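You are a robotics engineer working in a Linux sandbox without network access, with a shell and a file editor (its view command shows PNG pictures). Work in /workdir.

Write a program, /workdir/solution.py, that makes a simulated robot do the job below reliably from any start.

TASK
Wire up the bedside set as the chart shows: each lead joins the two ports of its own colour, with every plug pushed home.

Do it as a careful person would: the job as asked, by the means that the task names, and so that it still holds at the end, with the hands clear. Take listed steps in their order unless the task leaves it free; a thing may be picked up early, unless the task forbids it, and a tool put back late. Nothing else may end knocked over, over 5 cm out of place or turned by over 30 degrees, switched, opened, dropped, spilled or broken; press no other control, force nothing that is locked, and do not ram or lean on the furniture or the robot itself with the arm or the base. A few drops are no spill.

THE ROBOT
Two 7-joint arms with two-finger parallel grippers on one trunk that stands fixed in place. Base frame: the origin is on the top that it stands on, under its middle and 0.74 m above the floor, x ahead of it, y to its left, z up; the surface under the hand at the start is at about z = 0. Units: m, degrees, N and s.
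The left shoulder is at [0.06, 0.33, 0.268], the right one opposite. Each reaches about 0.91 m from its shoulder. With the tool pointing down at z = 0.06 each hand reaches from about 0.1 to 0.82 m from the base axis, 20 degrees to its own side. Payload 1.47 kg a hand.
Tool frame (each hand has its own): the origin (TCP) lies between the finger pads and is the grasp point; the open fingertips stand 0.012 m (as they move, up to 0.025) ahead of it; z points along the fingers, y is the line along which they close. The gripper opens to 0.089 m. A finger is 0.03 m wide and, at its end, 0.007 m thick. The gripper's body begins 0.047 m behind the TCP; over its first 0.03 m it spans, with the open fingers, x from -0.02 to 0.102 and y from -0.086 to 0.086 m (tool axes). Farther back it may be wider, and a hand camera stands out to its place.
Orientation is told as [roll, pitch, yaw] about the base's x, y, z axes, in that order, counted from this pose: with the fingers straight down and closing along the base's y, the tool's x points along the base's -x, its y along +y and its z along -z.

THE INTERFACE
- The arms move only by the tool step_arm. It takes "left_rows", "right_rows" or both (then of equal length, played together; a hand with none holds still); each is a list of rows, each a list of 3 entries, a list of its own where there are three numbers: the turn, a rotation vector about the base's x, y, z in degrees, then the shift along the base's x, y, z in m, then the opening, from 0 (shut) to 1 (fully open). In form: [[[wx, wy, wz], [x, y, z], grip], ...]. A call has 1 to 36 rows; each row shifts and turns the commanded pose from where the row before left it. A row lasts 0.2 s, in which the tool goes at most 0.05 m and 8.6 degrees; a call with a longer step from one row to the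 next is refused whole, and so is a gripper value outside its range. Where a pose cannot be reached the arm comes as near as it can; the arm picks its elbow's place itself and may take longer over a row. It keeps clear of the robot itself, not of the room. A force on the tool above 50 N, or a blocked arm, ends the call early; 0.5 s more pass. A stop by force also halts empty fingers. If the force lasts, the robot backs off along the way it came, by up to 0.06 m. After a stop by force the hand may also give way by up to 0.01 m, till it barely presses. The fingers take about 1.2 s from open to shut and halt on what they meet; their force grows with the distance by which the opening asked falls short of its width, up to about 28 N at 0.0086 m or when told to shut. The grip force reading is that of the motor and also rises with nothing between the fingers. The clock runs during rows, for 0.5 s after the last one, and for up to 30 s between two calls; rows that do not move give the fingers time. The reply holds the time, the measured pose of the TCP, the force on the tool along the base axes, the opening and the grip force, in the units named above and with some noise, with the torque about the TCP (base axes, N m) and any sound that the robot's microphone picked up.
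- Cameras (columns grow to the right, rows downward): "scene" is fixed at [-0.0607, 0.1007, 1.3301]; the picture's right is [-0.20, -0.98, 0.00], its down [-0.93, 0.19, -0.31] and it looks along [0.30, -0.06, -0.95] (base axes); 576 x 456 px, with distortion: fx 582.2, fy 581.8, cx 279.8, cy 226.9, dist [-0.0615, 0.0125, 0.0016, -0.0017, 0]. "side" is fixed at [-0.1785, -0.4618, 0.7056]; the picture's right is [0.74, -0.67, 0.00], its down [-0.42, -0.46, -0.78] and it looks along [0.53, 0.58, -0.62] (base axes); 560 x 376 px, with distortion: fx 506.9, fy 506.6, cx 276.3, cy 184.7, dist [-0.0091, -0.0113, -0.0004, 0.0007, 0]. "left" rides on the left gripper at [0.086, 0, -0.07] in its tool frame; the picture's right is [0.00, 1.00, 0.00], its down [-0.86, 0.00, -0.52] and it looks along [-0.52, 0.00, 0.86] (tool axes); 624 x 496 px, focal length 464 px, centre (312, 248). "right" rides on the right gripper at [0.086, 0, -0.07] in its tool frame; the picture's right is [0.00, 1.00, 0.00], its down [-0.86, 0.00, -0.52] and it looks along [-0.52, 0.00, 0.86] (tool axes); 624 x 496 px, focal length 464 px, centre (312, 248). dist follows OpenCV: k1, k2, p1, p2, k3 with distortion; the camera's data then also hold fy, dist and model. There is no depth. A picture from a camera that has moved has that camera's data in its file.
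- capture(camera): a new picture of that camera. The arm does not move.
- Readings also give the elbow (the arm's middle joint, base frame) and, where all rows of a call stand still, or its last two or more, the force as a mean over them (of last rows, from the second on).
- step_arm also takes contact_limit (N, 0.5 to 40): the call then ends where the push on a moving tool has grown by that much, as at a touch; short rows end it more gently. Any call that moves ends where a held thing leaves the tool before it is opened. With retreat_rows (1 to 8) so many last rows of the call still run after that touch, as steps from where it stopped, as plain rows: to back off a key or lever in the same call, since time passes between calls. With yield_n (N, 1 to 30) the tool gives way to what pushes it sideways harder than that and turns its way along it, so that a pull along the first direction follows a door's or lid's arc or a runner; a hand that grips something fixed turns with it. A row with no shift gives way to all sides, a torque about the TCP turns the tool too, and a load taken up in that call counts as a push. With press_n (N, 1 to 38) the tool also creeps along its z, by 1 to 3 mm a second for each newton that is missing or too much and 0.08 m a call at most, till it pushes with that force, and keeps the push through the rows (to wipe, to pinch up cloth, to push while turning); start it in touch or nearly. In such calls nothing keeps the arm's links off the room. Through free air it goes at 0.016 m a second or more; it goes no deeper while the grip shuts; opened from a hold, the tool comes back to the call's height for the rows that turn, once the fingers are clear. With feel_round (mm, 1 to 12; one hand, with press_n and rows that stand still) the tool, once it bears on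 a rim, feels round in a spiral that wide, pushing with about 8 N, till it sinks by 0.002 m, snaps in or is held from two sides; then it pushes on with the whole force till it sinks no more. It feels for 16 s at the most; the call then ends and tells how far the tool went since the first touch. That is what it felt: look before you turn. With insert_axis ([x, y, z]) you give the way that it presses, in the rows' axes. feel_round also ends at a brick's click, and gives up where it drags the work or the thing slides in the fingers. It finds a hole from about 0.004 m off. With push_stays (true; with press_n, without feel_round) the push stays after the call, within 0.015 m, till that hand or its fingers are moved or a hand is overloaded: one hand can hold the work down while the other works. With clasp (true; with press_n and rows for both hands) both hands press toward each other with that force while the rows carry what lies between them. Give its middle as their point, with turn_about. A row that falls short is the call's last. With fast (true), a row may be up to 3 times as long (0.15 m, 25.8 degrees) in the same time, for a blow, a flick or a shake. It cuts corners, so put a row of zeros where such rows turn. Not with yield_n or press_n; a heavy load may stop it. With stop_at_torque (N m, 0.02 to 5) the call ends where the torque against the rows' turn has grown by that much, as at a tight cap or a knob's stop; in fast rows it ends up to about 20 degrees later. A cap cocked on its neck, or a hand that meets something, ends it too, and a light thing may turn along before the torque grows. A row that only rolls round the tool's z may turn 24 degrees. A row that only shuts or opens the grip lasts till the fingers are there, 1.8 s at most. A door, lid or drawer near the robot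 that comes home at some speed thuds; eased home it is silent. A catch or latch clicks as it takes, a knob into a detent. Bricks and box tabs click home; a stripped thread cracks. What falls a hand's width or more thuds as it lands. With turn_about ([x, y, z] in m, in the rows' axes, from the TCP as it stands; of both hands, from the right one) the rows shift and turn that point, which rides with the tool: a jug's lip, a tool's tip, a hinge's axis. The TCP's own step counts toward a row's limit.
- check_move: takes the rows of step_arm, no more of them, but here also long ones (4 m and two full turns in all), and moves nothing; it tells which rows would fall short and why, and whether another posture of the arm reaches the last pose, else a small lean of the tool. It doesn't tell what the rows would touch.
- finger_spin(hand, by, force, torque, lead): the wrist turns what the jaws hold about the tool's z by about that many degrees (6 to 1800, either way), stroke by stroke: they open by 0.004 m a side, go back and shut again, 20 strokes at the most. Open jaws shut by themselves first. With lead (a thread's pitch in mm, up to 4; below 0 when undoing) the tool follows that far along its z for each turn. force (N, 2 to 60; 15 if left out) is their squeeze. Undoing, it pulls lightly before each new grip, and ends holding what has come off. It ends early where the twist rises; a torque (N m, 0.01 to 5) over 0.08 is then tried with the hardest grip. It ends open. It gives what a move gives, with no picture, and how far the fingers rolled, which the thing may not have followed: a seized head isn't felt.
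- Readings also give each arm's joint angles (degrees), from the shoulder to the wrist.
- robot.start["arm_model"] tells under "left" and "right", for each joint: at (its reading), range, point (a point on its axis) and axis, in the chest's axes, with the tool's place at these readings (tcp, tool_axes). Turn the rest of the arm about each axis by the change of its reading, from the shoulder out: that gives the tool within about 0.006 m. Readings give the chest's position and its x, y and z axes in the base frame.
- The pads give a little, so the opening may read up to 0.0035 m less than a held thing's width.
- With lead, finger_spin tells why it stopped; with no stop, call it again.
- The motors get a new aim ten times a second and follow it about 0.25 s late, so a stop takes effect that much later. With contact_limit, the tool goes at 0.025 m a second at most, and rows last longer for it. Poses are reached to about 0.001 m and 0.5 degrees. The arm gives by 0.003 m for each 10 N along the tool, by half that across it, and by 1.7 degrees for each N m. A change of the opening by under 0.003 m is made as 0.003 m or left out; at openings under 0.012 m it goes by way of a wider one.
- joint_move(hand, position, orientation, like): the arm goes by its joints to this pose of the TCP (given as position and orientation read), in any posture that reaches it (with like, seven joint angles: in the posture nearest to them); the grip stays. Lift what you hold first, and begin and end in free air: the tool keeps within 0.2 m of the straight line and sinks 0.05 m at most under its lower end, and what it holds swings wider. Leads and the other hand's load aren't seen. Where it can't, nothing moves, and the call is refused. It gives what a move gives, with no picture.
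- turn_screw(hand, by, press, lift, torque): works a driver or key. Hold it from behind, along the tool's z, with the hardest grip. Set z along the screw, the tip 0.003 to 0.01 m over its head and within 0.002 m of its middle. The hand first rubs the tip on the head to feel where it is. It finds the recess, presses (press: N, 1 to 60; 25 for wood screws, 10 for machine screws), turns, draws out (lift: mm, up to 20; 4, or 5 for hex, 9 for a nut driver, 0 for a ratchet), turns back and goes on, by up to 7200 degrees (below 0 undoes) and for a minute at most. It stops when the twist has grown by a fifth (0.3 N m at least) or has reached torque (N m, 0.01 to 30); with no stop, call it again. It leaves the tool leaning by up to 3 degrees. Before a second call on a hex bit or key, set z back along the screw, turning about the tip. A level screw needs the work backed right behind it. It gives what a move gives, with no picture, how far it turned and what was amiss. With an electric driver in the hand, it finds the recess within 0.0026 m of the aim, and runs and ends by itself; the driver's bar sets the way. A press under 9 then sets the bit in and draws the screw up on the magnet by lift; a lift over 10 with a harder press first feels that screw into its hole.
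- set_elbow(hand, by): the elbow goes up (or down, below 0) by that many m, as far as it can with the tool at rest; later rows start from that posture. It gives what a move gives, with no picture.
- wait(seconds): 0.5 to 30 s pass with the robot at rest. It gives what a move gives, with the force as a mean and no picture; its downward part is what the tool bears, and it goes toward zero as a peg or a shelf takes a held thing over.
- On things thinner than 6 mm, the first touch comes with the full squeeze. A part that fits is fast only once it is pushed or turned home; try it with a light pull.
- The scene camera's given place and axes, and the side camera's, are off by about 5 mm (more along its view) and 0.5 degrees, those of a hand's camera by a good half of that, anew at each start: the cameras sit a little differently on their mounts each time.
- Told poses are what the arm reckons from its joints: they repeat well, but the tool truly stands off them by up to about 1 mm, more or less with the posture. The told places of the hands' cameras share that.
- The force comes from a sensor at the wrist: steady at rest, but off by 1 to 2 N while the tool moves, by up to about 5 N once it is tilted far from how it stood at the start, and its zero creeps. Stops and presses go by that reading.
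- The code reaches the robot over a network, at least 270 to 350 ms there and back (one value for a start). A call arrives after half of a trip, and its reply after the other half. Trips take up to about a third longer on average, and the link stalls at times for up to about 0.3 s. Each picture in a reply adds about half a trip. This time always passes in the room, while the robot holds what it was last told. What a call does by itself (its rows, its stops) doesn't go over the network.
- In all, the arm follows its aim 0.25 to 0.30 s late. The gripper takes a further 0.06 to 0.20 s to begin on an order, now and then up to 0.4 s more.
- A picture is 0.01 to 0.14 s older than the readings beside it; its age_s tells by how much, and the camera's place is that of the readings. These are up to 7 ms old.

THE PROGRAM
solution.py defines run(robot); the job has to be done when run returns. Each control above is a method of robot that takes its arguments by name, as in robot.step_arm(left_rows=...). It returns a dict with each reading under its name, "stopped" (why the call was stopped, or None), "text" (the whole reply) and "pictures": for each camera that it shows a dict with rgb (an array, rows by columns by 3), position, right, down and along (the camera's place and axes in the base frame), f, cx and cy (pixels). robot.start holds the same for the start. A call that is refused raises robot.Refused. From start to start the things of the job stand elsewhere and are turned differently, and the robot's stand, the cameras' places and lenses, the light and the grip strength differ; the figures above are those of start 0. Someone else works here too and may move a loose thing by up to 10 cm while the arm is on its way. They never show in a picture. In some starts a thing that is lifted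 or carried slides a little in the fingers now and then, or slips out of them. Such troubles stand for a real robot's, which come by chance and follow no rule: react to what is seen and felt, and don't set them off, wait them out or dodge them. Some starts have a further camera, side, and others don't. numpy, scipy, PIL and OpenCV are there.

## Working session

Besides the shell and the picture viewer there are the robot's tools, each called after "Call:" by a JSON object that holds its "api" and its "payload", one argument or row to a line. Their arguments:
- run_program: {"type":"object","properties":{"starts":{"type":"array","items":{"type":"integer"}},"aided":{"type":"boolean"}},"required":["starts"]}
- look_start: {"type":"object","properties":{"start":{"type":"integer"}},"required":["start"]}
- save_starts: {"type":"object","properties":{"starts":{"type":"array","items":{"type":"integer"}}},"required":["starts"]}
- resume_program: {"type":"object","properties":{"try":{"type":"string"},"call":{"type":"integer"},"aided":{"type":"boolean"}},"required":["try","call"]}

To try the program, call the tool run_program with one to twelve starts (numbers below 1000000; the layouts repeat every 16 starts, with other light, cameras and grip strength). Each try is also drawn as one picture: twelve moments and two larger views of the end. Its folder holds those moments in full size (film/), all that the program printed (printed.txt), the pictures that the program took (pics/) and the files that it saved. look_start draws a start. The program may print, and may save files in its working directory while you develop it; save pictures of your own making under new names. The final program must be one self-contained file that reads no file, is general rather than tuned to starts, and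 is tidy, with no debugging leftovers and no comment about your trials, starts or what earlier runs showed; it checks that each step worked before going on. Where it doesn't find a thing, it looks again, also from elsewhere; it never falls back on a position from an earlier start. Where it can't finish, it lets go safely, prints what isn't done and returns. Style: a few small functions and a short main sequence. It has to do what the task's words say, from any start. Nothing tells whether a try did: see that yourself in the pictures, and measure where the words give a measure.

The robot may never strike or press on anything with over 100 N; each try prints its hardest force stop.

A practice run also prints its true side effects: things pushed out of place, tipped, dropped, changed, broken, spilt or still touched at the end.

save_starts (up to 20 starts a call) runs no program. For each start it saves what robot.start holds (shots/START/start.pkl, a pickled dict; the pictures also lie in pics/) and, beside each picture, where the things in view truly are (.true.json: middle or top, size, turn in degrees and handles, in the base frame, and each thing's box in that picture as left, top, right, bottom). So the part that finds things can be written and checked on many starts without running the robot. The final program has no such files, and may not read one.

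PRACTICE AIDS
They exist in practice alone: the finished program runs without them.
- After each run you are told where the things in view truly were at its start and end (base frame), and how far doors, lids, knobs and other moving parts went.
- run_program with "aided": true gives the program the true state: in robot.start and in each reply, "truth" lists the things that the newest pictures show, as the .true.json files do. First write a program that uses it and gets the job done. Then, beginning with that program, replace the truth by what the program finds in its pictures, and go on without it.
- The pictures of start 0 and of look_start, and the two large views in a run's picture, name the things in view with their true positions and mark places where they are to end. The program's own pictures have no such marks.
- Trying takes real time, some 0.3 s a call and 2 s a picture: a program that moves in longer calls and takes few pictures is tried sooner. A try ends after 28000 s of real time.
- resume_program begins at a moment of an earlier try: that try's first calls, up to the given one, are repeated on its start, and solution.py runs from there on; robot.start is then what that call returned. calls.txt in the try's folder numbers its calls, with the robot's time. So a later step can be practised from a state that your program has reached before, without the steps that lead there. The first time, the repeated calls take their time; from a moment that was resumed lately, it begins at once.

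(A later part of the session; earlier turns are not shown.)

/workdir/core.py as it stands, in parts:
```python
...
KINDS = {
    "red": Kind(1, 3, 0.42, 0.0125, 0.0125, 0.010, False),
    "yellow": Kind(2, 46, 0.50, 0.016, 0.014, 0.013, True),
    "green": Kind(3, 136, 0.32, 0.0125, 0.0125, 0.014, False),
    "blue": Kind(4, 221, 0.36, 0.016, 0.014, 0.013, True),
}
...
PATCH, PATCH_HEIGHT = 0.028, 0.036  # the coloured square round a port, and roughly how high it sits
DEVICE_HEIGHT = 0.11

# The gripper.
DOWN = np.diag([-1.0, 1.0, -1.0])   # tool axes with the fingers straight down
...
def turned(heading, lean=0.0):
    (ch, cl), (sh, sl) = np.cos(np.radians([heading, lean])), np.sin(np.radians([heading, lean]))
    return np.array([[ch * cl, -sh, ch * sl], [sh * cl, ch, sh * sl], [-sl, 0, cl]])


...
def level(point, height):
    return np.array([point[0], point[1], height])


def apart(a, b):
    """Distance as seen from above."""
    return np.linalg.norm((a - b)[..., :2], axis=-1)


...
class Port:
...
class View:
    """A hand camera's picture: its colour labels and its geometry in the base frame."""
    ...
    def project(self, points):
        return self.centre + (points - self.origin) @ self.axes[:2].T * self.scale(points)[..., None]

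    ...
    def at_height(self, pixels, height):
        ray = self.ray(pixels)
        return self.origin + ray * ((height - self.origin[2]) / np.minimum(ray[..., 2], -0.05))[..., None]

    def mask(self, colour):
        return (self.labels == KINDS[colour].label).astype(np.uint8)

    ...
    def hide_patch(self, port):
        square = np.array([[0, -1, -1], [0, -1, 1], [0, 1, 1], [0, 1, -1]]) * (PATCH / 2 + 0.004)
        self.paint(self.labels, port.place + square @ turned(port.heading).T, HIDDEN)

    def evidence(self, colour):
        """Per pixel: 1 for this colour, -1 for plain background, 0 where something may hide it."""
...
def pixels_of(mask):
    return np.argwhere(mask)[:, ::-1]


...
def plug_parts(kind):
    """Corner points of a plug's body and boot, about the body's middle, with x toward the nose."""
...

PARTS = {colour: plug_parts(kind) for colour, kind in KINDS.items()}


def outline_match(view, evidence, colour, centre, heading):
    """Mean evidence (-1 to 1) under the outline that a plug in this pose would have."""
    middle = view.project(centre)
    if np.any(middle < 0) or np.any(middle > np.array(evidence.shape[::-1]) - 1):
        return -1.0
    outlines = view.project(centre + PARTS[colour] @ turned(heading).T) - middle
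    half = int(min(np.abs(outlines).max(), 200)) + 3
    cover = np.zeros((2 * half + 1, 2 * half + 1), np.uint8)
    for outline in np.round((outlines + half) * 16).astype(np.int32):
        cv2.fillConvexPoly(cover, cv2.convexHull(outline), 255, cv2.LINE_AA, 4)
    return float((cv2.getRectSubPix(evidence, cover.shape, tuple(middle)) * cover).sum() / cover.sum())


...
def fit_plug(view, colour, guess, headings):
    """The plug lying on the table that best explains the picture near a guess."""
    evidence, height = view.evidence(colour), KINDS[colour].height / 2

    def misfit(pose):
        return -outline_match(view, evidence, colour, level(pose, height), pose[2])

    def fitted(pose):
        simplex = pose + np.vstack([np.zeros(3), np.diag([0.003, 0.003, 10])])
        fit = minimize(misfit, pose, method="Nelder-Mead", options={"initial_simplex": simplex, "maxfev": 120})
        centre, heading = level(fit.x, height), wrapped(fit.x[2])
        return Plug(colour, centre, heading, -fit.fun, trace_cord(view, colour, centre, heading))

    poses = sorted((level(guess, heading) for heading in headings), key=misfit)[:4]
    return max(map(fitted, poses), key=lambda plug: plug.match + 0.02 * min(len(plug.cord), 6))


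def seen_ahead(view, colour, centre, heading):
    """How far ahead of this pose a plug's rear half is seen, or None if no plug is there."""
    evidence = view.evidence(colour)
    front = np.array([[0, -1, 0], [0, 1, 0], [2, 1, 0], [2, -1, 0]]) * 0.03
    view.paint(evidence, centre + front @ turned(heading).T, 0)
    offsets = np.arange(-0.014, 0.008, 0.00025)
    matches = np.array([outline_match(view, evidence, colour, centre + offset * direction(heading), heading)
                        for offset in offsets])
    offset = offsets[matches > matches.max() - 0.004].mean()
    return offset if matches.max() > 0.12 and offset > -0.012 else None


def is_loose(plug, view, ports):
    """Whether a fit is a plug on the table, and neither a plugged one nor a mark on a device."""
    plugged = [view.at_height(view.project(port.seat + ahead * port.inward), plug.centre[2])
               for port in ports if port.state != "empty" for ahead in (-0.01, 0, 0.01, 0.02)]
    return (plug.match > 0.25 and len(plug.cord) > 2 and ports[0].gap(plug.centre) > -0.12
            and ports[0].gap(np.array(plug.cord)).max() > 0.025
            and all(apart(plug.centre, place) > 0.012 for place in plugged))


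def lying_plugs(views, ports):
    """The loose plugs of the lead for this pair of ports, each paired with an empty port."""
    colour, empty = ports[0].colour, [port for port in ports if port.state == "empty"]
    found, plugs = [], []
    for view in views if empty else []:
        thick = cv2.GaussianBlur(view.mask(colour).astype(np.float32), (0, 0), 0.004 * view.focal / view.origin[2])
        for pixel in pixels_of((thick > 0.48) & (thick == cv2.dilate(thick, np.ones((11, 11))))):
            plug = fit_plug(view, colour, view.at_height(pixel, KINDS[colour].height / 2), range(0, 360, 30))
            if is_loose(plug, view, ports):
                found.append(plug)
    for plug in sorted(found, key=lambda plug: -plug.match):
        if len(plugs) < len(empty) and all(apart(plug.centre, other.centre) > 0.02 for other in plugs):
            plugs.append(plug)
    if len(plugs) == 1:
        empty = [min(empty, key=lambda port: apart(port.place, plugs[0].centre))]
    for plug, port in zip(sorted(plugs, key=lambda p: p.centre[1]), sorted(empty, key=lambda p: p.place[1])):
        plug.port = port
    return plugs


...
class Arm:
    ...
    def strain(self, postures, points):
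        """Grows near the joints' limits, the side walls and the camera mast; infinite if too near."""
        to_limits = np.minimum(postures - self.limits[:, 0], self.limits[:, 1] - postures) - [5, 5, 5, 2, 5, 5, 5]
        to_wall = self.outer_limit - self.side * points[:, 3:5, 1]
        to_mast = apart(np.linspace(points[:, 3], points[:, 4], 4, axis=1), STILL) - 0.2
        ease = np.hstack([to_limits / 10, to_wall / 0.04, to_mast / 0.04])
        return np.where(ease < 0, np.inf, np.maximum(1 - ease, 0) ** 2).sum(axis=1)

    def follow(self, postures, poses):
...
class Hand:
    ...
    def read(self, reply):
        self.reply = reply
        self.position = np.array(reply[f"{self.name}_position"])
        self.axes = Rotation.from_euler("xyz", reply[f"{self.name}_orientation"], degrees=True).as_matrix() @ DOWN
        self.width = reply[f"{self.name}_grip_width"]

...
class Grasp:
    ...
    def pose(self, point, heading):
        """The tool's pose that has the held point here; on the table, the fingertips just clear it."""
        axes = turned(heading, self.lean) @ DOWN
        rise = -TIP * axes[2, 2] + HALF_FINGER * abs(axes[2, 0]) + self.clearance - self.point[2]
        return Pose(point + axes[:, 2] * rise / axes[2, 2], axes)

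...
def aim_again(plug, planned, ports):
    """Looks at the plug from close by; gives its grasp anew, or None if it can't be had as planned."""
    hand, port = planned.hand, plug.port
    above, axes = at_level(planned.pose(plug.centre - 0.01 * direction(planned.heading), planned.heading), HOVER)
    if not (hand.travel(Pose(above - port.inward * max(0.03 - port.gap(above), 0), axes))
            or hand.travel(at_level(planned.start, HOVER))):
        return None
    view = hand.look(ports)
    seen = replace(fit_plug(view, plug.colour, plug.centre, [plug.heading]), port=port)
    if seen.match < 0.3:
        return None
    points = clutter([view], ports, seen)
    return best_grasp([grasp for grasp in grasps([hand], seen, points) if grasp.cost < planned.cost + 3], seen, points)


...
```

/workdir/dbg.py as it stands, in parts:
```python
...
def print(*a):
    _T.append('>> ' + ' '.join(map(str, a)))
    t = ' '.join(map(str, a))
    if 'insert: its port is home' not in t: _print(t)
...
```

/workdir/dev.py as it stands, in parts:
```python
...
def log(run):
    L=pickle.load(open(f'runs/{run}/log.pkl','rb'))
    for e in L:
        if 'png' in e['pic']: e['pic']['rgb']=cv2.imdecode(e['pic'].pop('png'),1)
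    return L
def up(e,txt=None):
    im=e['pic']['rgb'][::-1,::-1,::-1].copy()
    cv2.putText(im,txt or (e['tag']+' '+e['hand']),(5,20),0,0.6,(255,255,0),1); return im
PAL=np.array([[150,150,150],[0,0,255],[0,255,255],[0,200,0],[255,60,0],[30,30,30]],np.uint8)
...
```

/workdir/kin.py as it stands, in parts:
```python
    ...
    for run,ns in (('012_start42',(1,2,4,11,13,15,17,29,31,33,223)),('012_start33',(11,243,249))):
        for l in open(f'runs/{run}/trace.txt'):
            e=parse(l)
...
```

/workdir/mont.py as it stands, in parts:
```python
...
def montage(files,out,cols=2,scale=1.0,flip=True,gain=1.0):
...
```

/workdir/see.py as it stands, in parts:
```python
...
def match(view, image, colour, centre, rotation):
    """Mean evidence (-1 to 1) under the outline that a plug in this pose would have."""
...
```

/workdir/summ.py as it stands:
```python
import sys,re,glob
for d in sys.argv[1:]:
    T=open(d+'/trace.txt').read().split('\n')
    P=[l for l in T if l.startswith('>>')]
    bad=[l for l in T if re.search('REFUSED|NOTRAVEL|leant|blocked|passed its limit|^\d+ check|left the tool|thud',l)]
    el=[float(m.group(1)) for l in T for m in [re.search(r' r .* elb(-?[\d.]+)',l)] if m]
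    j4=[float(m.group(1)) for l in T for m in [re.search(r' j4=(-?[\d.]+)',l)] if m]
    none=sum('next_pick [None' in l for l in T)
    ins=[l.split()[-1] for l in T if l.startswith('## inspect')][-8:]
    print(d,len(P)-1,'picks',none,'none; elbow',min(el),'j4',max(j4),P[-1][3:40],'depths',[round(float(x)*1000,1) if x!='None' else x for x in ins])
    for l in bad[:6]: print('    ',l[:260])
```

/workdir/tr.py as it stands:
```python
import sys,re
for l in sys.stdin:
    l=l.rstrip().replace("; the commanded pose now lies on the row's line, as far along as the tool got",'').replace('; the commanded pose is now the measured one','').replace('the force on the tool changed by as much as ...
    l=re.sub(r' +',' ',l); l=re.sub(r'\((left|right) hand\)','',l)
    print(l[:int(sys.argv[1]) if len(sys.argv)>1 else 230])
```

```bash
cd /workdir && python3 summ.py runs/023_*; for r in 75 68; do echo == $r; grep -n -E '^(## (next_pick|aim_again|take|NOTRAVEL|bring)|>>)' runs/023_start$r/trace.txt | python3 tr.py 175 | grep -v -E 'take True|port True' | uniq -f1 -c | cut -c5- | tail -n +12| head -62; done
```

```text
runs/023_start64 8 picks 0 none; elbow -0.393 j4 172.0 All eight plugs are home. depths [0.8, 1.3, 1.4, 1.9, 1.5, 0.1, 0.3, 0.8]
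runs/023_start67 8 picks 0 none; elbow -0.477 j4 177.0 All eight plugs are home. depths [1.6, 1.8, 3.9, 4.6, 3.6, 0.6, -0.6, 0.3]
runs/023_start68 23 picks 0 none; elbow -0.458 j4 176.0 All eight plugs are home. depths [0.5, 0.9, 0.5, -0.5, 0.6, 0.8, 0.9, 2.4]
runs/023_start71 11 picks 0 none; elbow -0.529 j4 178.0 All eight plugs are home. depths [1.8, 1.3, 0.8, -0.6, 0.1, 0.6, 1.4, 1.4]
     56 t=107 r step_ lift<work_on [0.3073,-0.3384,0.0724] [-0.1,-8.,25.] F[0.3,0.1,0.1] w0.0 elb-0.245 j4=176 j7=124  ['stopped in row 2 (right hand): the held thing left the tool; the commanded pose is now the measured one']
runs/023_start75 12 picks 33 none; elbow -0.353 j4 177.0 Not done: green port at y = -0.13 is  depths [1.0, 1.4, 1.3, 0.5, 1.1, 1.4, 1.1]
runs/023_start79 10 picks 0 none; elbow -0.407 j4 172.0 All eight plugs are home. depths [0.8, 0.8, 1.5, 2.3, 1.8, 3.4, 2.6, -0.2]
== 75
  1 138:>> blue plug, left hand, carry: its port is empty
  1 145:## next_pick [Plug(red [0.3732,0.1098] h9 m0.68 c28 ->0.04) Grasp(left insert [0.3662,0.1088] h9 sk0 le-8 cost0.2 end[0.4042,0.0398] h-0)]
  1 148:## aim_again Grasp(left insert [0.366,0.1098] h8 sk0 le-8 cost0.2 end[0.4042,0.0398] h-0)
  1 171:>> red plug, left hand, insert: its port is home
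  1 178:## next_pick [Plug(yellow [0.3398,0.1519] h-1 m0.73 c22 ->0.14) Grasp(left insert [0.3328,0.152] h-1 sk0 le-8 cost0.1 end[0.4039,0.1398] h-0)]
  1 181:## aim_again Grasp(left insert [0.3321,0.1522] h-1 sk0 le-8 cost0.1 end[0.4039,0.1398] h-0)
  1 204:>> yellow plug, left hand, insert: its port is home
  1 210:## next_pick [Plug(red [0.4067,-0.1231] h23 m0.73 c28 ->-0.18) Grasp(right insert [0.4002,-0.1258] h23 sk-16 le-8 cost0.6 end[0.4037,-0.1805] h-0)]
  1 213:## aim_again Grasp(right insert [0.4001,-0.125] h23 sk-16 le-8 cost0.6 end[0.4037,-0.1805] h-0)
  1 236:>> red plug, right hand, insert: its port is home
  1 241:## next_pick [Plug(blue [0.3508,0.0433] h0 m0.50 c28 ->0.09) Grasp(left drag [0.2594,0.0597] h-35 sk0 le0 cost3.6 end[0.2114,0.1166] h-35)]
  1 244:## aim_again Grasp(left drag [0.2695,0.0555] h-27 sk-8 le0 cost5.7 end[0.2206,0.111] h-27)
  1 260:>> blue plug, left hand, drag: its port is empty
  1 265:## next_pick [Plug(blue [0.2831,0.0529] h-36 m0.83 c28 ->0.09) Grasp(right carry [0.2701,0.0622] h-36 sk-8 le0 cost2.8 end[0.3168,0.0998] h-0)]
  1 268:## aim_again Grasp(right drag [0.2552,0.0725] h-31 sk0 le0 cost3.6 end[0.2368,0.1085] h4)
  1 284:>> blue plug, right hand, drag: its port is empty
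  1 289:## next_pick [Plug(blue [0.2699,0.1096] h2 m0.77 c19 ->0.09) Grasp(left insert [0.2629,0.1093] h2 sk0 le-8 cost0.2 end[0.4039,0.0898] h-0)]
  1 292:## aim_again Grasp(left insert [0.2633,0.1095] h2 sk0 le-8 cost0.2 end[0.4039,0.0898] h-0)
  1 315:>> blue plug, left hand, insert: its port is home
  1 319:## next_pick [Plug(green [0.3117,-0.1592] h-31 m0.59 c28 ->-0.13) Grasp(right drag [0.2886,-0.037] h-132 sk0 le0 cost4.4 end[0.2897,-0.0032] h-101)]
  1 322:## aim_again Grasp(right carry [0.3043,-0.1546] h-34 sk0 le0H cost5.2 end[0.3563,-0.1155] h-0)
  1 338:>> green plug, right hand, carry: its port is empty
  1 342:## next_pick [Plug(green [0.3573,-0.1205] h2 m0.29 c28 ->-0.13) Grasp(left carry [0.3653,-0.1202] h2 sk0 le0H cost5.6 end[0.3713,-0.0755] h-0)]
  1 345:## aim_again Grasp(left carry [0.352,-0.1211] h4 sk0 le0H cost5.7 end[0.3463,-0.0655] h-0)
  1 362:>> green plug, left hand, carry: its port is empty
 33 365:## next_pick [None None]
  1 464:>> Not done: green port at y = -0.13 is empty
== 68
  1 131:## take False
  1 136:>> blue plug, left hand, no hold: its port is empty
  1 143:## next_pick [Plug(yellow [0.3712,0.0349] h2 m0.78 c28 ->0.04) Grasp(left insert [0.3642,0.0346] h2 sk0 le-8 cost0.2 end[0.405,0.0401] h0)]
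  1 146:## aim_again Grasp(left insert [0.3634,0.034] h3 sk0 le-8 cost0.2 end[0.405,0.0401] h0)
  1 152:## take False
  1 157:>> yellow plug, left hand, no hold: its port is empty
  1 164:## next_pick [Plug(blue [0.3797,0.0033] h-0 m0.81 c28 ->-0.01) Grasp(right insert [0.3727,0.0033] h-0 sk0 le-8 cost0.2 end[0.4058,-0.0101] h0)]
  1 167:## aim_again Grasp(right insert [0.3742,0.0023] h-1 sk0 le-8 cost0.2 end[0.4058,-0.0101] h0)
  1 173:## take False
  1 178:>> blue plug, right hand, no hold: its port is empty
  1 185:## next_pick [Plug(yellow [0.3719,0.0348] h3 m0.79 c28 ->0.04) Grasp(right insert [0.3649,0.0344] h3 sk0 le-8 cost0.2 end[0.405,0.0401] h0)]
  1 188:## aim_again Grasp(right insert [0.3647,0.0338] h2 sk0 le-8 cost0.2 end[0.405,0.0401] h0)
  1 194:## take False
  1 199:>> yellow plug, right hand, no hold: its port is empty
  1 206:## next_pick [Plug(green [0.3192,-0.2489] h2 m0.65 c28 ->-0.23) Grasp(right insert [0.3122,-0.2491] h2 sk0 le-8 cost0.1 end[0.4049,-0.2254] h0)]
  1 209:## aim_again Grasp(right insert [0.3133,-0.2481] h2 sk0 le-8 cost0.1 end[0.4049,-0.2254] h0)
  1 232:>> green plug, right hand, insert: its port is home
  1 239:## next_pick [Plug(red [0.3423,-0.3254] h-9 m0.71 c28 ->-0.28) Grasp(right insert [0.3354,-0.3243] h-9 sk0 le-8 cost0.0 end[0.4045,-0.2805] h0)]
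  1 242:## aim_again Grasp(right insert [0.3365,-0.3234] h-9 sk0 le-8 cost0.0 end[0.4045,-0.2805] h0)
  1 265:>> red plug, right hand, insert: its port is home
  1 271:## next_pick [Plug(green [0.3354,-0.111] h6 m0.67 c7 ->-0.11) Grasp(right insert [0.3284,-0.1117] h6 sk0 le-8 cost0.2 end[0.4053,-0.1103] h0)]
  1 274:## aim_again Grasp(right insert [0.329,-0.1135] h6 sk0 le-8 cost0.2 end[0.4053,-0.1103] h0)
  1 297:>> green plug, right hand, insert: its port is home
  1 302:## next_pick [Plug(blue [0.3806,0.0022] h-0 m0.78 c28 ->-0.01) Grasp(left insert [0.3736,0.0023] h-0 sk0 le-8 cost1.2 end[0.4058,-0.0101] h0)]
  1 305:## aim_again Grasp(left insert [0.3735,0.0019] h1 sk0 le-8 cost1.2 end[0.4058,-0.0101] h0)
  1 311:## take False
  1 316:>> blue plug, left hand, no hold: its port is empty
  1 321:## next_pick [Plug(blue [0.3813,0.0013] h-1 m0.77 c28 ->-0.01) Grasp(right insert [0.3743,0.0015] h-1 sk0 le-8 cost1.2 end[0.4058,-0.0101] h0)]
  1 324:## aim_again Grasp(right insert [0.3746,0.0013] h0 sk0 le-8 cost1.2 end[0.4058,-0.0101] h0)
  1 330:## take False
  1 335:>> blue plug, right hand, no hold: its port is empty
  1 340:## next_pick [Plug(yellow [0.3719,0.0356] h3 m0.80 c28 ->0.04) Grasp(left insert [0.3649,0.0351] h3 sk0 le-8 cost1.2 end[0.405,0.0401] h0)]
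  1 343:## aim_again Grasp(left insert [0.3639,0.0347] h3 sk0 le-8 cost1.2 end[0.405,0.0401] h0)
  1 349:## take False
  1 354:>> yellow plug, left hand, no hold: its port is empty
  1 359:## next_pick [Plug(yellow [0.3713,0.0347] h2 m0.78 c28 ->0.04) Grasp(right insert [0.3643,0.0345] h2 sk0 le-8 cost1.2 end[0.405,0.0401] h0)]
  1 362:## aim_again Grasp(right insert [0.3651,0.0344] h3 sk0 le-8 cost1.2 end[0.405,0.0401] h0)
  1 368:## take False
  1 373:>> yellow plug, right hand, no hold: its port is empty
  1 378:## next_pick [Plug(blue [0.3819,-0.0008] h3 m0.78 c28 ->-0.01) Grasp(right carry [0.3749,-0.0011] h3 sk0 le0 cost1.4 end[0.3476,-0.0102] h0)]
  1 381:## aim_again Grasp(right carry [0.3743,-0.0001] h2 sk0 le0 cost1.4 end[0.3476,-0.0102] h0)
  1 397:>> blue plug, right hand, carry: its port is empty
  1 402:## next_pick [Plug(yellow [0.3713,0.035] h2 m0.77 c28 ->0.04) Grasp(left carry [0.3643,0.0348] h2 sk0 le0 cost1.4 end[0.3468,0.04] h0)]
  1 405:## aim_again Grasp(left carry [0.3642,0.0346] h3 sk0 le0 cost1.4 end[0.3468,0.04] h0)
  1 421:>> yellow plug, left hand, carry: its port is empty
  1 426:## next_pick [Plug(blue [0.3536,-0.0093] h1 m0.77 c28 ->-0.01) Grasp(left carry [0.3466,-0.0094] h1 sk0 le0 cost1.4 end[0.3476,-0.0102] h0)]
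  1 429:## aim_again Grasp(left carry [0.3469,-0.0102] h1 sk0 le0 cost1.4 end[0.3476,-0.0102] h0)
  1 445:>> blue plug, left hand, carry: its port is empty
  1 450:## next_pick [Plug(yellow [0.3541,0.0404] h-1 m0.75 c28 ->0.04) Grasp(right carry [0.3471,0.0405] h-1 sk0 le0 cost1.4 end[0.3468,0.04] h0)]
  1 453:## aim_again Grasp(right carry [0.3481,0.0401] h0 sk0 le0 cost1.4 end[0.3468,0.04] h0)
  1 469:>> yellow plug, right hand, carry: its port is empty
  1 474:## next_pick [Plug(blue [0.3556,-0.0095] h-1 m0.78 c28 ->-0.01) Grasp(right drag [0.3196,-0.0108] h2 sk0 le0 cost2.3 end[0.2886,-0.012] h3)]
  1 477:## aim_again Grasp(right drag [0.3199,-0.0113] h1 sk0 le0 cost2.3 end[0.2886,-0.0108] h1)
  1 493:>> blue plug, right hand, drag: its port is empty
  1 498:## next_pick [Plug(yellow [0.3531,0.0416] h-1 m0.76 c28 ->0.04) Grasp(left drag [0.3181,0.0385] h2 sk0 le0 cost2.4 end[0.2889,0.036] h4)]
  1 501:## aim_again Grasp(left drag [0.3171,0.0384] h1 sk0 le0 cost2.4 end[0.2787,0.0367] h1)
  1 517:>> yellow plug, left hand, drag: its port is empty
  1 522:## next_pick [Plug(yellow [0.3134,0.0312] h-18 m0.77 c28 ->0.04) Grasp(left insert [0.3068,0.0334] h-18 sk0 le-8 cost2.2 end[0.405,0.0401] h0)]
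  1 525:## aim_again Grasp(left insert [0.3071,0.0331] h-17 sk0 le-8 cost2.2 end[0.405,0.0401] h0)
  1 548:>> yellow plug, left hand, insert: its port is home
  1 552:## next_pick [Plug(blue [0.3236,-0.0105] h-0 m0.80 c28 ->-0.01) Grasp(left drag [0.2877,-0.0114] h1 sk0 le0 cost2.6 end[0.2487,-0.0116] h2)]
  1 555:## aim_again Grasp(left drag [0.2877,-0.0117] h1 sk0 le0 cost2.6 end[0.2486,-0.011] h1)/workdir/summ.py:5: SyntaxWarning: invalid escape sequence '\d'
  bad=[l for l in T if re.search('REFUSED|NOTRAVEL|leant|blocked|passed its limit|^\d+ check|left the tool|thud',l)]
```

```bash
cd /workdir && sed -i "s/re.search('REFUSED/re.search(r'REFUSED/" summ.py; sed -n '126,131p;147,152p' runs/023_start68/trace.txt | python3 tr.py 190; echo; sed -n '322,338p;345,362p' runs/023_start75/trace.txt | python3 tr.py 170; cat > t1.py <<'E'
from dev import *; from mont import montage
A=log('023_start68'); B=log('023_start75')
a=[e for e in A if 'aim_again' in e['tag']]; b=[e for e in B if 'aim_again' in e['tag']]
lo=[e for e in B if 'look_over' in e['tag'] and e['hand']=='right']
montage([up(a[3]),up(a[4]),up(lo[9]),up(b[-2]),up(b[-1]),up(lo[13])],'v/a.png',3,1.0,gain=1.3)
E
python3 t1.py
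```

```text
113 t=203 l step_ grip<take [0.3672,0.0035,0.1604] [0.2,-7.9,-1.8] F[-1.,0.7,0.4] w0.0248 elb0.299 j4=133 j7=-128
114 t=204 l joint take<work_on [0.3701,0.0028,0.16] [0.2,-7.9,-1.3] F[-0.8,0.7,0.1] w0.0248 elb0.297 j4=133 j7=-127 dq5
116 t=206 l step_ take<work_on [0.3703,0.0033,0.0819] [0.2,-7.8,-1.2] F[-1.1,0.8,0.] w0.0248 elb0.267 j4=136 j7=-122
117 t=209 l step_ take<work_on [0.3704,0.0032,0.035] [0.2,-7.9,-1.3] F[-0.6,0.7,-0.1] w0.0248 elb0.242 j4=137 j7=-120
118 t=211 l step_ take<work_on [0.3706,0.0025,0.0311] [0.2,-7.9,-1.3] F[-0.7,0.6,0.2] w0.0248 elb0.240 j4=137 j7=-119 ["row 4 : TOUCH"]
## take False
130 t=234 l step_ grip<take [0.3583,0.034,0.1603] [0.1,-7.7,2.5] F[-0.7,0.6,0.] w0.0251 elb0.318 j4=138 j7=-125
131 t=235 l joint take<work_on [0.3613,0.0333,0.1602] [0.1,-7.7,3.] F[-0.6,0.5,-0.3] w0.0251 elb0.316 j4=138 j7=-125 dq1
133 t=237 l step_ take<work_on [0.3608,0.0336,0.0823] [0.1,-7.7,3.] F[-1.1,0.4,0.1] w0.0251 elb0.283 j4=142 j7=-121
134 t=240 l step_ take<work_on [0.3611,0.0338,0.0348] [0.1,-7.7,3.] F[-0.7,0.7,0.2] w0.0251 elb0.257 j4=143 j7=-116
135 t=242 l step_ take<work_on [0.361,0.0335,0.0308] [0.1,-7.7,3.] F[-0.7,0.5,0.4] w0.0251 elb0.255 j4=143 j7=-116 ["row 5 : TOUCH"]
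## take False

## aim_again Grasp(right carry [0.3043,-0.1546] h-34 sk0 le0H cost5.2 end[0.3563,-0.1155] h-0)
288 t=559 r step_ grip<take [0.3186,-0.1519,0.1604] [0.2,-0.1,-131.9] F[-0.2,-0.5,-0.1] w0.0216 elb-0.342 j4=153 j7=-21
289 t=562 r joint take<work_on [0.3044,-0.1544,0.1598] [0.2,-0.1,-33.7] F[-0.1,-0.5,0.] w0.0216 elb-0.353 j4=156 j7=-118 dq3
291 t=564 r step_ take<work_on [0.3044,-0.1547,0.0841] [-0.1,0.,-33.8] F[-0.1,-0.4,0.1] w0.0216 elb-0.331 j4=162 j7=-117
292 t=567 r step_ take<work_on [0.3041,-0.1548,0.0373] [-0.1,0.,-33.8] F[0.,-0.6,-0.1] w0.0216 elb-0.311 j4=163 j7=-115
293 t=569 r step_ take<work_on [0.3041,-0.1542,0.0263] [0.,0.,-33.8] F[-0.1,-0.7,0.] w0.0216 elb-0.306 j4=163 j7=-114
294 t=570 r step_ take<work_on [0.3041,-0.1545,0.0292] [0.,0.,-33.8] F[-0.1,-0.7,0.] w0.0216 elb-0.308 j4=163 j7=-114
295 t=572 r step_ grip<take [0.3043,-0.1544,0.0293] [0.,0.,-33.8] F[0.3,-0.7,0.4] w0.0115 elb-0.308 j4=163 j7=-114
## take True
296 t=575 r step_ lift<work_on [0.2994,-0.1545,0.0799] [0.,0.,-33.8] F[0.6,-1.,-0.5] w0.0115 elb-0.328 j4=163 j7=-118
297 t=578 r step_ lay_down<work_on [0.3563,-0.1164,0.0794] [-0.1,0.,-0.3] F[-0.5,-1.5,-0.4] w0.0115 elb-0.307 j4=150 j7=-145
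298 t=582 r step_ lay_down<work_on [0.3556,-0.1162,0.0305] [-0.1,0.,0.1] F[-0.3,-1.2,0.4] w0.0115 elb-0.292 j4=151 j7=-142
299 t=584 r step_ grip<withdraw [0.356,-0.1158,0.0306] [-0.1,0.,0.1] F[0.,-0.6,0.] w0.0216 elb-0.291 j4=151 j7=-142
300 t=586 r step_ withdraw<work_on [0.3531,-0.1152,0.0705] [-0.1,0.,0.1] F[-0.2,-0.4,-0.1] w0.0216 elb-0.304 j4=150 j7=-145
301 t=590 r step_ withdraw<work_on [0.3426,-0.1159,0.1603] [-0.1,0.,0.1] F[-0.1,-0.4,-0.2] w0.0216 elb-0.332 j4=146 j7=-148
302 t=592 r step_ grip<withdraw [0.3428,-0.116,0.1601] [-0.1,0.,0.1] F[-0.2,-0.5,0.1] w0.0888 elb-0.332 j4=146 j7=-148
>> green plug, right hand, carry: its port is empty
## aim_again Grasp(left carry [0.352,-0.1211] h4 sk0 le0H cost5.7 end[0.3463,-0.0655] h-0)
310 t=607 l step_ grip<take [0.3472,-0.1205,0.1602] [-0.2,0.,2.3] F[-0.6,-0.5,0.1] w0.0216 elb0.228 j4=108 j7=-117
311 t=608 l joint take<work_on [0.3521,-0.1209,0.1603] [-0.2,0.,4.1] F[-0.7,-0.6,0.2] w0.0216 elb0.227 j4=108 j7=-116 dq1
313 t=610 l step_ take<work_on [0.3522,-0.1211,0.0844] [-0.2,0.,4.] F[-0.6,-0.4,0.2] w0.0216 elb0.206 j4=112 j7=-114
314 t=613 l step_ take<work_on [0.3519,-0.121,0.0373] [-0.2,0.,4.] F[-0.7,-0.6,0.4] w0.0216 elb0.190 j4=113 j7=-113
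315 t=615 l step_ take<work_on [0.352,-0.1213,0.0268] [-0.2,0.,4.] F[-0.4,-0.5,0.2] w0.0216 elb0.186 j4=113 j7=-112
316 t=616 l step_ take<work_on [0.3517,-0.1208,0.0296] [-0.2,0.,4.] F[-0.4,-0.3,0.1] w0.0216 elb0.187 j4=113 j7=-112
317 t=618 l step_ grip<take [0.3518,-0.1208,0.0295] [-0.2,0.,4.] F[-0.2,-0.1,0.2] w0.0115 elb0.187 j4=113 j7=-112
## take True
318 t=621 l step_ lift<work_on [0.3472,-0.1209,0.0802] [-0.3,0.,4.] F[-0.2,-1.,-0.2] w0.0115 elb0.206 j4=113 j7=-113
319 t=623 l step_ lay_down<work_on [0.3465,-0.0954,0.08] [-0.1,-0.1,2.3] F[0.1,-2.5,-0.2] w0.0115 elb0.220 j4=118 j7=-116 ["row 2 : TOUCH"]
320 t=624 l step_ lay_down<work_on [0.347,-0.1105,0.0797] [0.,0.,2.3] F[-0.6,-0.3,0.] w0.0115 elb0.212 j4=114 j7=-115
321 t=628 l step_ lay_down<work_on [0.3471,-0.1102,0.0301] [0.,-0.1,2.3] F[-0.5,-0.5,0.] w0.0115 elb0.194 j4=116 j7=-113
322 t=629 l step_ grip<withdraw [0.3471,-0.1102,0.0301] [0.,-0.1,2.3] F[-0.6,-0.4,0.1] w0.0216 elb0.194 j4=116 j7=-113
323 t=632 l step_ withdraw<work_on [0.3439,-0.1107,0.0707] [0.,-0.1,2.3] F[-0.5,-0.6,0.1] w0.0216 elb0.210 j4=115 j7=-114
324 t=636 l step_ withdraw<work_on [0.3341,-0.1109,0.16] [0.,-0.1,2.3] F[-0.5,-0.3,-0.1] w0.0216 elb0.239 j4=112 j7=-116
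325 t=638 l step_ grip<withdraw [0.3333,-0.1108,0.1597] [0.,-0.1,2.3] F[-0.3,-0.6,0.] w0.0888 elb0.239 j4=112 j7=-116
>> green plug, left hand, carry: its port is empty
```

View /workdir/v/a.png

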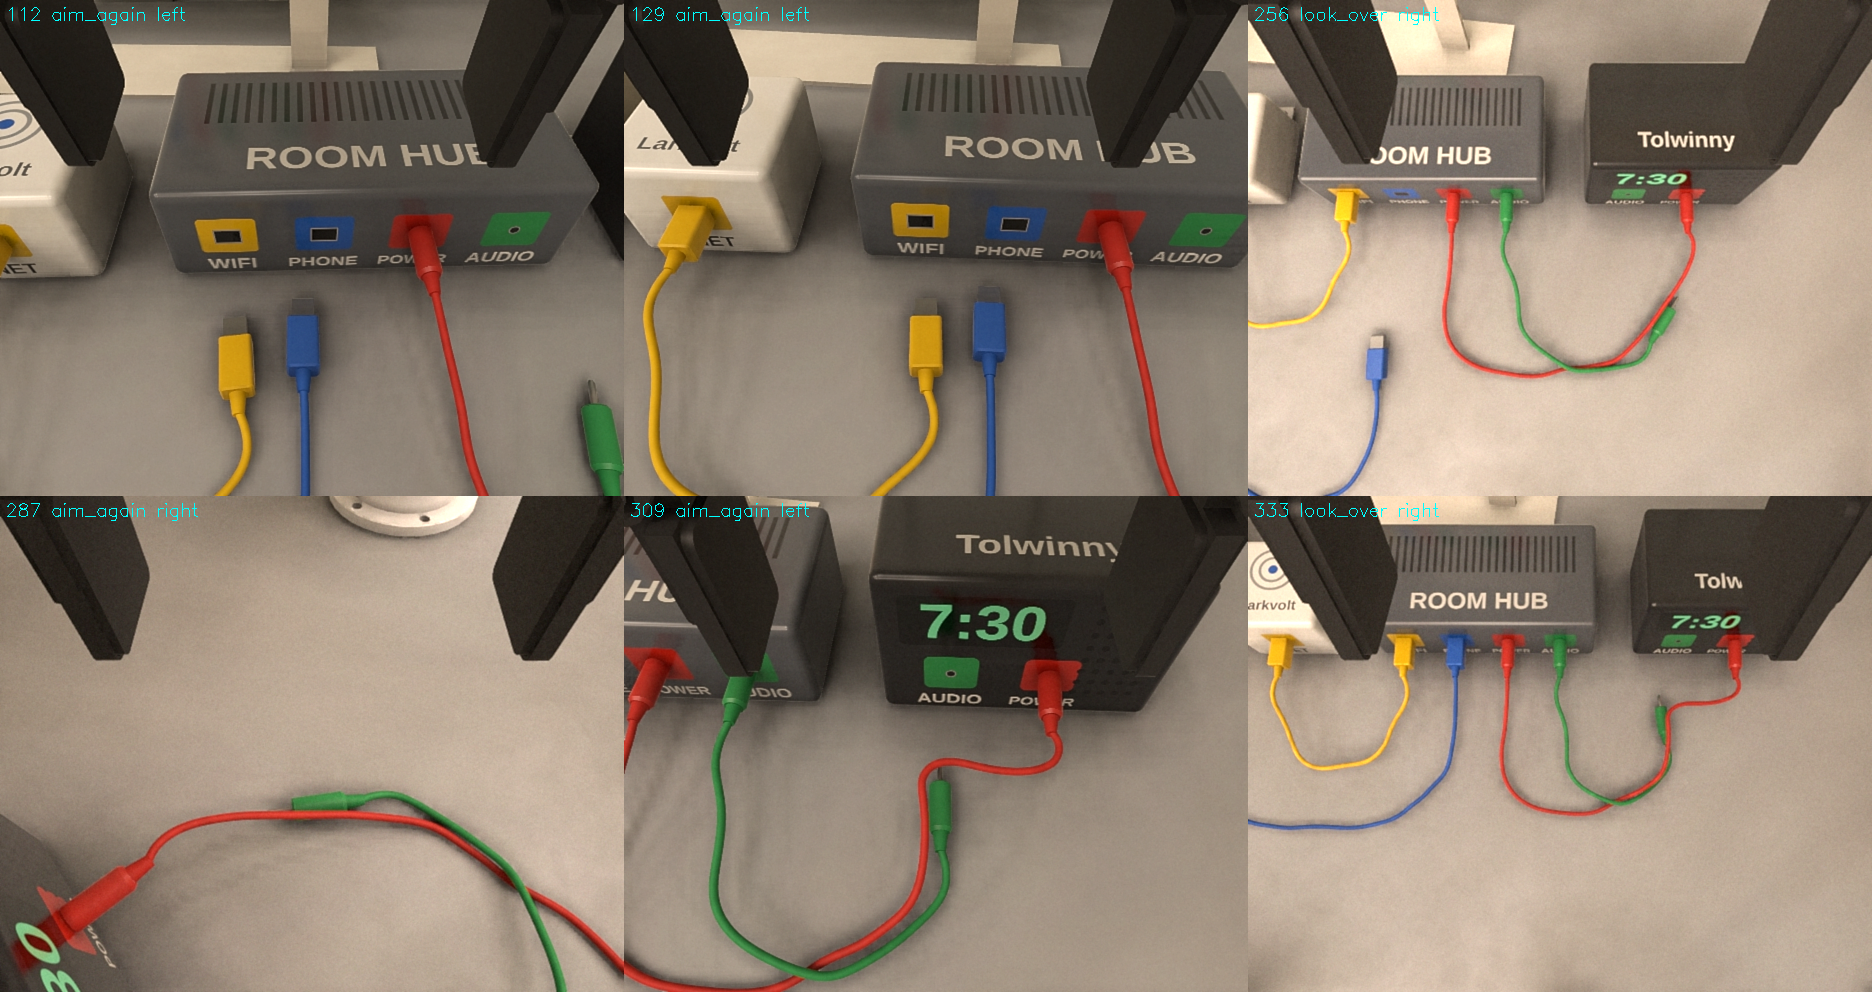

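```bash
cd /workdir && grep -E -B4 -A2 ' r .*elb-0\.(4[6-9]|5)' runs/023_start71/trace.txt | python3 tr.py 150 | head -50; echo; grep -E -B5 -A2 ' r .*elb-0\.(4[5-9]|5)' runs/023_start67/trace.txt | python3 tr.py 150 | head -30
```

```text
## lying_plugs [Plug(red [0.3071,-0.0942] h-3 m0.72 c25 ->-0.11)]
## lying_plugs [Plug(green [0.2382,-0.1499] h35 m0.64 c17 ->-0.16)]
## next_pick [Plug(green [0.2382,-0.1499] h35 m0.64 c17 ->-0.16) Grasp(right insert [0.2325,-0.1539] h35 sk-24 le-8 cost0.9 end[0.3542,-0.1602] h-0)]
237 t=471 l joint park<work_on [0.3296,0.3757,0.441] [-0.1,0.1,60.2] F[0.5,-0.4,0.] w0.0888 elb0.308 j4=112 j7=-130 dq1
238 t=473 r joint aim_again<work_on [0.2262,-0.1523,0.1597] [-0.2,-8.,10.7] F[-0.2,-0.1,-0.1] w0.0888 elb-0.475 j4=170 j7=-138 dq1
## aim_again Grasp(right insert [0.2342,-0.1535] h34 sk-24 le-8 cost0.9 end[0.3542,-0.1602] h-0)
240 t=476 r step_ grip<take [0.2252,-0.152,0.16] [-0.1,-7.9,10.7] F[0.,-0.1,0.] w0.0329 elb-0.476 j4=170 j7=-138
241 t=478 r joint take<work_on [0.2309,-0.154,0.1603] [0.1,-7.9,9.8] F[-0.1,0.,0.1] w0.0329 elb-0.529 j4=169 j7=-121 dq1
243 t=480 r step_ take<work_on [0.2313,-0.1544,0.082] [0.,-7.8,9.7] F[0.,-0.2,-0.1] w0.0329 elb-0.472 j4=176 j7=-119
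244 t=483 r step_ take<work_on [0.2312,-0.154,0.0351] [0.,-7.8,9.8] F[-0.1,-0.1,0.] w0.0329 elb-0.396 j4=177 j7=-114
245 t=485 r step_ take<work_on [0.2308,-0.1536,0.0267] [0.,-7.8,9.8] F[0.1,-0.4,0.6] w0.0329 elb-0.379 j4=177 j7=-112 ["row 6 : TOUCH"]
246 t=486 r step_ take<work_on [0.2321,-0.1546,0.0276] [0.1,-7.8,9.7] F[-0.3,-0.2,-0.3] w0.0329 elb-0.381 j4=177 j7=-113
247 t=488 r step_ grip<take [0.2319,-0.1546,0.0275] [0.1,-7.8,9.8] F[-0.2,-0.3,-0.3] w0.0115 elb-0.381 j4=177 j7=-113
## take True
248 t=491 r step_ lift<work_on [0.2269,-0.1542,0.0769] [0.1,-7.9,9.8] F[0.2,0.1,-0.3] w0.0115 elb-0.469 j4=177 j7=-118
249 t=492 r step_ bring_to_port<work_on [0.2269,-0.1543,0.0766] [0.1,-7.9,9.8] F[0.,0.1,-0.3] w0.0115 elb-0.468 j4=177 j7=-118
250 t=496 r step_ bring_to_port<work_on [0.3151,-0.161,0.077] [0.,-8.3,-0.2] F[-0.1,-0.3,0.1] w0.0115 elb-0.399 j4=166 j7=-120
## inhand green 0.0021

## next_pick [Plug(red [0.3179,-0.2837] h6 m0.70 c28 ->-0.28) Grasp(right insert [0.311,-0.2844] h6 sk0 le-8 cost0.0 end[0.403,-0.2785] h-0)]
107 t=194 l joint park<work_on [0.3306,0.4243,0.4402] [0.,-0.2,59.9] F[0.,0.,0.] w0.0889 elb0.300 j4=111 j7=-138 dq3
108 t=196 r joint aim_again<work_on [0.3053,-0.285,0.1596] [0.,-7.7,6.3] F[0.4,0.1,0.2] w0.0889 elb-0.446 j4=170 j7=-160 dq1
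## aim_again Grasp(right insert [0.3118,-0.2847] h6 sk0 le-8 cost0.0 end[0.403,-0.2785] h-0)
110 t=198 r step_ grip<take [0.305,-0.2851,0.16] [0.1,-8.,6.3] F[0.3,0.,0.2] w0.0213 elb-0.446 j4=170 j7=-160
111 t=200 r joint take<work_on [0.3092,-0.2852,0.1601] [0.2,-8.,5.8] F[0.5,-0.2,0.1] w0.0213 elb-0.477 j4=169 j7=-153 dq0
113 t=202 r step_ take<work_on [0.3083,-0.2853,0.0816] [0.,-7.9,5.6] F[0.2,0.1,-0.3] w0.0213 elb-0.441 j4=176 j7=-151
114 t=204 r step_ take<work_on [0.3087,-0.2851,0.035] [-0.2,-8.1,5.6] F[0.4,0.,0.4] w0.0213 elb-0.394 j4=177 j7=-147
```

```bash
cd /workdir && python3 - <<'E'
s=open('core.py').read()
def rep(a,b):
    global s
    assert s.count(a)==1,(s.count(a),a)
    s=s.replace(a,b)
rep('''        ease = np.hstack([to_limits / 10, to_wall / 0.04, to_mast / 0.04])
        return np.where(ease < 0, np.inf, np.maximum(1 - ease, 0) ** 2).sum(axis=1)
''','''        return sum(weight * np.where(ease < 0, np.inf, np.maximum(1 - ease, 0) ** 2).sum(axis=1)
                   for weight, ease in ((1, to_limits / 10), (4, to_wall / 0.04), (1, to_mast / 0.04)))
''')
# detection
rep('''def outline_match(view, evidence, colour, centre, heading):
    """Mean evidence (-1 to 1) under the outline that a plug in this pose would have."""
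    middle = view.project(centre)
    if np.any(middle < 0) or np.any(middle > np.array(evidence.shape[::-1]) - 1):
        return -1.0
    outlines = view.project(centre + PARTS[colour] @ turned(heading).T) - middle
''','''def outline_match(view, evidence, parts, centre, heading):
    """Mean evidence (-1 to 1) under the outline that these parts of a plug have in this pose."""
    middle = view.project(centre)
    if np.any(middle < 0) or np.any(middle > np.array(evidence.shape[::-1]) - 1):
        return -1.0
    outlines = view.project(centre + parts @ turned(heading).T) - middle
''')
rep('''PARTS = {colour: plug_parts(kind) for colour, kind in KINDS.items()}
''','''PARTS = {colour: plug_parts(kind) for colour, kind in KINDS.items()}
NOSE = np.array([list(product((0.018, 0.026), (-0.005, 0.005), (-0.004, 0)))])  # bare metal: no colour here
''')
rep('''    evidence, height = view.evidence(colour), KINDS[colour].height / 2

    def misfit(pose):
        return -outline_match(view, evidence, colour, level(pose, height), pose[2])
''','''    evidence, height = view.evidence(colour), KINDS[colour].height / 2
    coloured = np.maximum(evidence, 0)

    def misfit(pose):
        place = level(pose, height), pose[2]
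        return max(outline_match(view, coloured, NOSE, *place), 0) - outline_match(view, evidence, PARTS[colour], *place)
''')
rep('''outline_match(view, evidence, colour, centre + offset''','''outline_match(view, evidence, PARTS[colour], centre + offset''')
rep('''    return (plug.match > 0.25 and len(plug.cord) > 2''','''    return (plug.match > LEAST_MATCH and len(plug.cord) > 1''')
rep('''        thick = cv2.GaussianBlur(view.mask(colour).astype(np.float32), (0, 0), 0.004 * view.focal / view.origin[2])
        for pixel in pixels_of((thick > 0.48) & (thick == cv2.dilate(thick, np.ones((11, 11))))):
''','''        for pixel in thickest_places(view, colour):
''')
rep('''def lying_plugs(views, ports):''','''def thickest_places(view, colour):
    """The few pixels where the lead looks thickest: its plugs are among them, even half hidden."""
    thick = cv2.GaussianBlur(view.mask(colour).astype(np.float32), (0, 0), 0.004 * view.focal / view.origin[2])
    peaks = (thick > 0.3) & (thick == cv2.dilate(thick, np.ones((15, 15))))
    return pixels_of(peaks)[np.argsort(-thick[peaks])[:6]]


def lying_plugs(views, ports):''')
rep('''    if seen.match < 0.3:''','''    if seen.match < LEAST_MATCH:''')
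rep('''DEVICE_HEIGHT = 0.11
''','''DEVICE_HEIGHT = 0.11
LEAST_MATCH = 0.15                  # of a plug's outline with the picture
''')
open('core.py','w').write(s)
E
cat > t_det.py <<'E'
import sys,time
from dev import *
from core import *
import re
# detection on all overview pairs of a run; port states replayed from the trace
for run in sys.argv[1:]:
    L=log(run); T=open(f'runs/{run}/trace.txt').read()
    fp=re.search(r'## find_ports (.*)',T).group(1)
    ports=[Port(c,np.array(eval(p)),float(h)) for c,p,h in re.findall(r'Port\((\w+) (\[.*?\]) (-?[\d.]+)\)',fp)]
    sh={h:np.array(eval(v)) for h,v in re.findall(r'## shift (\w+) (\[.*\])',T)}
    for a,b in zip(ports[::2],ports[1::2]): a.mate,b.mate=b,a
    lo=[e for e in L if 'look_over' in e['tag']]
    rounds=T.split('## next_pick')[1:]
    nn=0
    for i,r in enumerate(rounds):
        V=[View(e['pic'],sh[e['hand']]) for e in lo[2*i:2*i+2]]
        for v in V:
            for p in ports: v.hide_patch(p)
        t=time.time(); out=[]
        for port in ports[::2]:
            pair=[port,port.mate]; n=sum(p.state=='empty' for p in pair)
            if not n: continue
            f=[fit_plug(v,port.colour,v.at_height(px,0.007),range(0,360,30)) for v in V for px in thickest_places(v,port.colour)] 
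            pl=lying_plugs(V,pair)
            vs=[v for v in V for px in thickest_places(v,port.colour)]
            ph=[q for q,v in zip(f,vs) if all(apart(q.centre,p.centre)>0.02 for p in pl) and is_loose(replace(q,match=1),v,pair)]
            out.append(f"{port.colour[0]}{n}:"+','.join(f'{p.match:.2f}' + (f'({p.centre[0]:.3f},{p.centre[1]:.3f},{p.heading:.0f})' if p.match<0.55 else '') for p in pl)+(f' ph{max(q.match for q in ph):.2f}' if ph else ''))
        print(run,i,' | '.join(out))
        m=re.match(r' \[Plug\((\w+) .*?->(-?[\d.]+)\)',r)
        if m and 'its port is home' in r: min(ports,key=lambda p:abs(p.place[1]-float(m.group(2)))).state='home'
        nn+= not m
        if nn>4: break
E
time python3 t_det.py 023_start75 021_start59 | cut -c1-200
```

```text
023_start75 0 r2:0.74,0.67 ph-0.23 | y2:0.76,0.73 ph-0.42 | g2:0.71,0.63 ph-0.10 | b2:0.79,0.72 ph-0.20
023_start75 1 r2:0.74,0.68 ph-0.01 | y2:0.76,0.73 ph-0.44 | g2:0.72,0.64 ph-0.08 | b1:0.80 ph-0.18
023_start75 2 r2:0.73,0.68 ph-0.22 | y1:0.74 ph-0.34 | g2:0.70,0.64 ph-0.09 | b1:0.80 ph-0.37
023_start75 3 r2:0.73,0.68 ph-0.12 | y1:0.74 ph-0.36 | g1:0.59 ph-0.08 | b1:0.79 ph-0.19
023_start75 4 r2:0.75,0.68 ph-0.11 | y1:0.75 ph-0.34 | g1:0.61 ph-0.09 | b1:0.80 ph-0.27
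023_start75 5 r1:0.74 ph0.26 | y1:0.73 ph-0.36 | g1:0.61 ph-0.09 | b1:0.50(0.352,0.045,-5) ph-0.04
023_start75 6 r1:0.74 ph0.26 | g1:0.59 ph-0.08 | b1:0.51(0.352,0.045,-5) ph-0.02
023_start75 7 g1:0.62 | b1:0.50(0.351,0.043,-0) ph-0.07
023_start75 8 g1:0.63 ph-0.18 | b1:0.83 ph-0.40
023_start75 9 g1:0.60 ph-0.10 | b1:0.77 ph-0.22
023_start75 10 g1:0.59 ph-0.10
023_start75 11 g1:0.29(0.357,-0.121,2) ph0.08
023_start75 12 g1: ph0.14
023_start75 13 g1:0.39(0.355,-0.114,6) ph0.03
023_start75 14 g1:0.20(0.355,-0.114,1) ph0.04
023_start75 15 g1: ph0.02
023_start75 16 g1:0.15(0.355,-0.114,2) ph0.02
021_start59 0 r2:0.73,0.70 ph-0.17 | y2:0.76,0.73 ph-0.40 | g2:0.73,0.66 ph0.00 | b2:0.82,0.73 ph-0.18
021_start59 1 r2:0.72,0.71 ph-0.10 | y2:0.78,0.74 ph-0.39 | g2:0.72,0.67 ph-0.00 | b2:0.81,0.74 ph0.06
021_start59 2 r2:0.74,0.68 ph-0.09 | y2:0.77,0.73 ph-0.02 | g2:0.70,0.66 ph-0.06 | b1:0.81 ph-0.34
021_start59 3 r2:0.73,0.71 ph-0.17 | y1:0.76 ph-0.36 | g2:0.72,0.67 ph-0.04 | b1:0.82 ph-0.36
021_start59 4 r2:0.73,0.68 ph-0.19 | y1:0.78 ph-0.37 | g1:0.63 ph-0.06 | b1:0.82 ph-0.35
021_start59 5 r1:0.71 ph0.25 | y1:0.73 ph-0.36 | g1:0.63 ph-0.04 | b1:0.84 ph-0.35
021_start59 6 r1:0.72 ph0.23 | g1:0.63 ph0.07 | b1:0.82 ph-0.35
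021_start59 7 r1:0.63 ph-0.02 | g1:0.63 ph-0.14 | b1:0.82 ph-0.39
021_start59 8 g1:0.69 ph0.03 | b1:0.79 ph-0.35
021_start59 9 g1:0.39(0.307,-0.152,-32) ph0.14 | b1:0.80 ph-0.30
021_start59 10 g1:0.40(0.307,-0.151,-31) ph0.13
021_start59 11 g1:0.38(0.307,-0.152,-32) ph0.10
021_start59 12 g1:0.41(0.308,-0.152,-31) ph0.14
021_start59 13 g1:0.46(0.308,-0.152,-31) ph0.10
021_start59 14 g1:0.39(0.308,-0.152,-31) ph0.13
real	2m3.121s
user	1m59.817s
sys	0m0.524s
```

```bash
cd /workdir && cat > t1.py <<'E'
from dev import *; from mont import montage
from core import *
L=[e for e in log('023_start75') if 'look_over' in e['tag']]
ims=[]
for e in L[24:32]:
    if e['hand']=='right':
        v=View(e['pic']); c=v.project(np.array([0.355,-0.114,0.006])).astype(int)
        for im in (np.clip(e['pic']['rgb'][:,:,::-1]*1.5,0,255).astype(np.uint8), PAL[v.labels]):
            ims.append(im[max(c[1]-40,0):c[1]+40,c[0]-50:c[0]+50][::-1,::-1].copy())
        p=fit_plug(v,'green',np.array([0.355,-0.114,0.006]),range(0,360,30)); print(p.centre,p.heading,p.match,len(p.cord))
montage(ims,'v/a.png',4,0.6)
for e in L[10:12]:
    v=View(e['pic'])
    for px in thickest_places(v,'red'):
        p=fit_plug(v,'red',v.at_height(px,0.006),range(0,360,30)); print(e['hand'],p.centre,round(p.heading),round(p.match,2),len(p.cord))
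E
python3 t1.py
```

```text
[ 0.3541877 -0.1165195  0.00625  ] 1.9615417612994577 0.1423231633272617 6
[ 0.354334  -0.1166141  0.00625  ] 6.436028310221644 0.39373379177994616 2
[ 0.35418267 -0.11619566  0.00625   ] 1.0461219001913378 0.19792357737248162 28
[ 0.35490556 -0.1160524   0.00625   ] 1.4634976507821023 0.016245645927529775 28
left [0.42293852 0.02798874 0.00625   ] 0 0.86 22
left [0.30180663 0.05577723 0.00625   ] 169 0.25 22
left [ 0.24448818 -0.00852964  0.00625   ] -85 -0.34 28
left [0.24709714 0.0251219  0.00625   ] -128 -0.42 28
left [0.30189683 0.0557485  0.00625   ] 170 0.25 22
right [0.42952518 0.04468507 0.00625   ] 0 0.88 28
right [ 0.40591673 -0.12559044  0.00625   ] 22 0.74 28
right [ 0.43829681 -0.18967633  0.00625   ] 98 0.24 1
right [0.34886134 0.04454868 0.00625   ] -180 0.26 14
right [ 0.25759117 -0.08531155  0.00625   ] -77 -0.12 28
right [0.35264776 0.04766937 0.00625   ] 14 0.09 1
```

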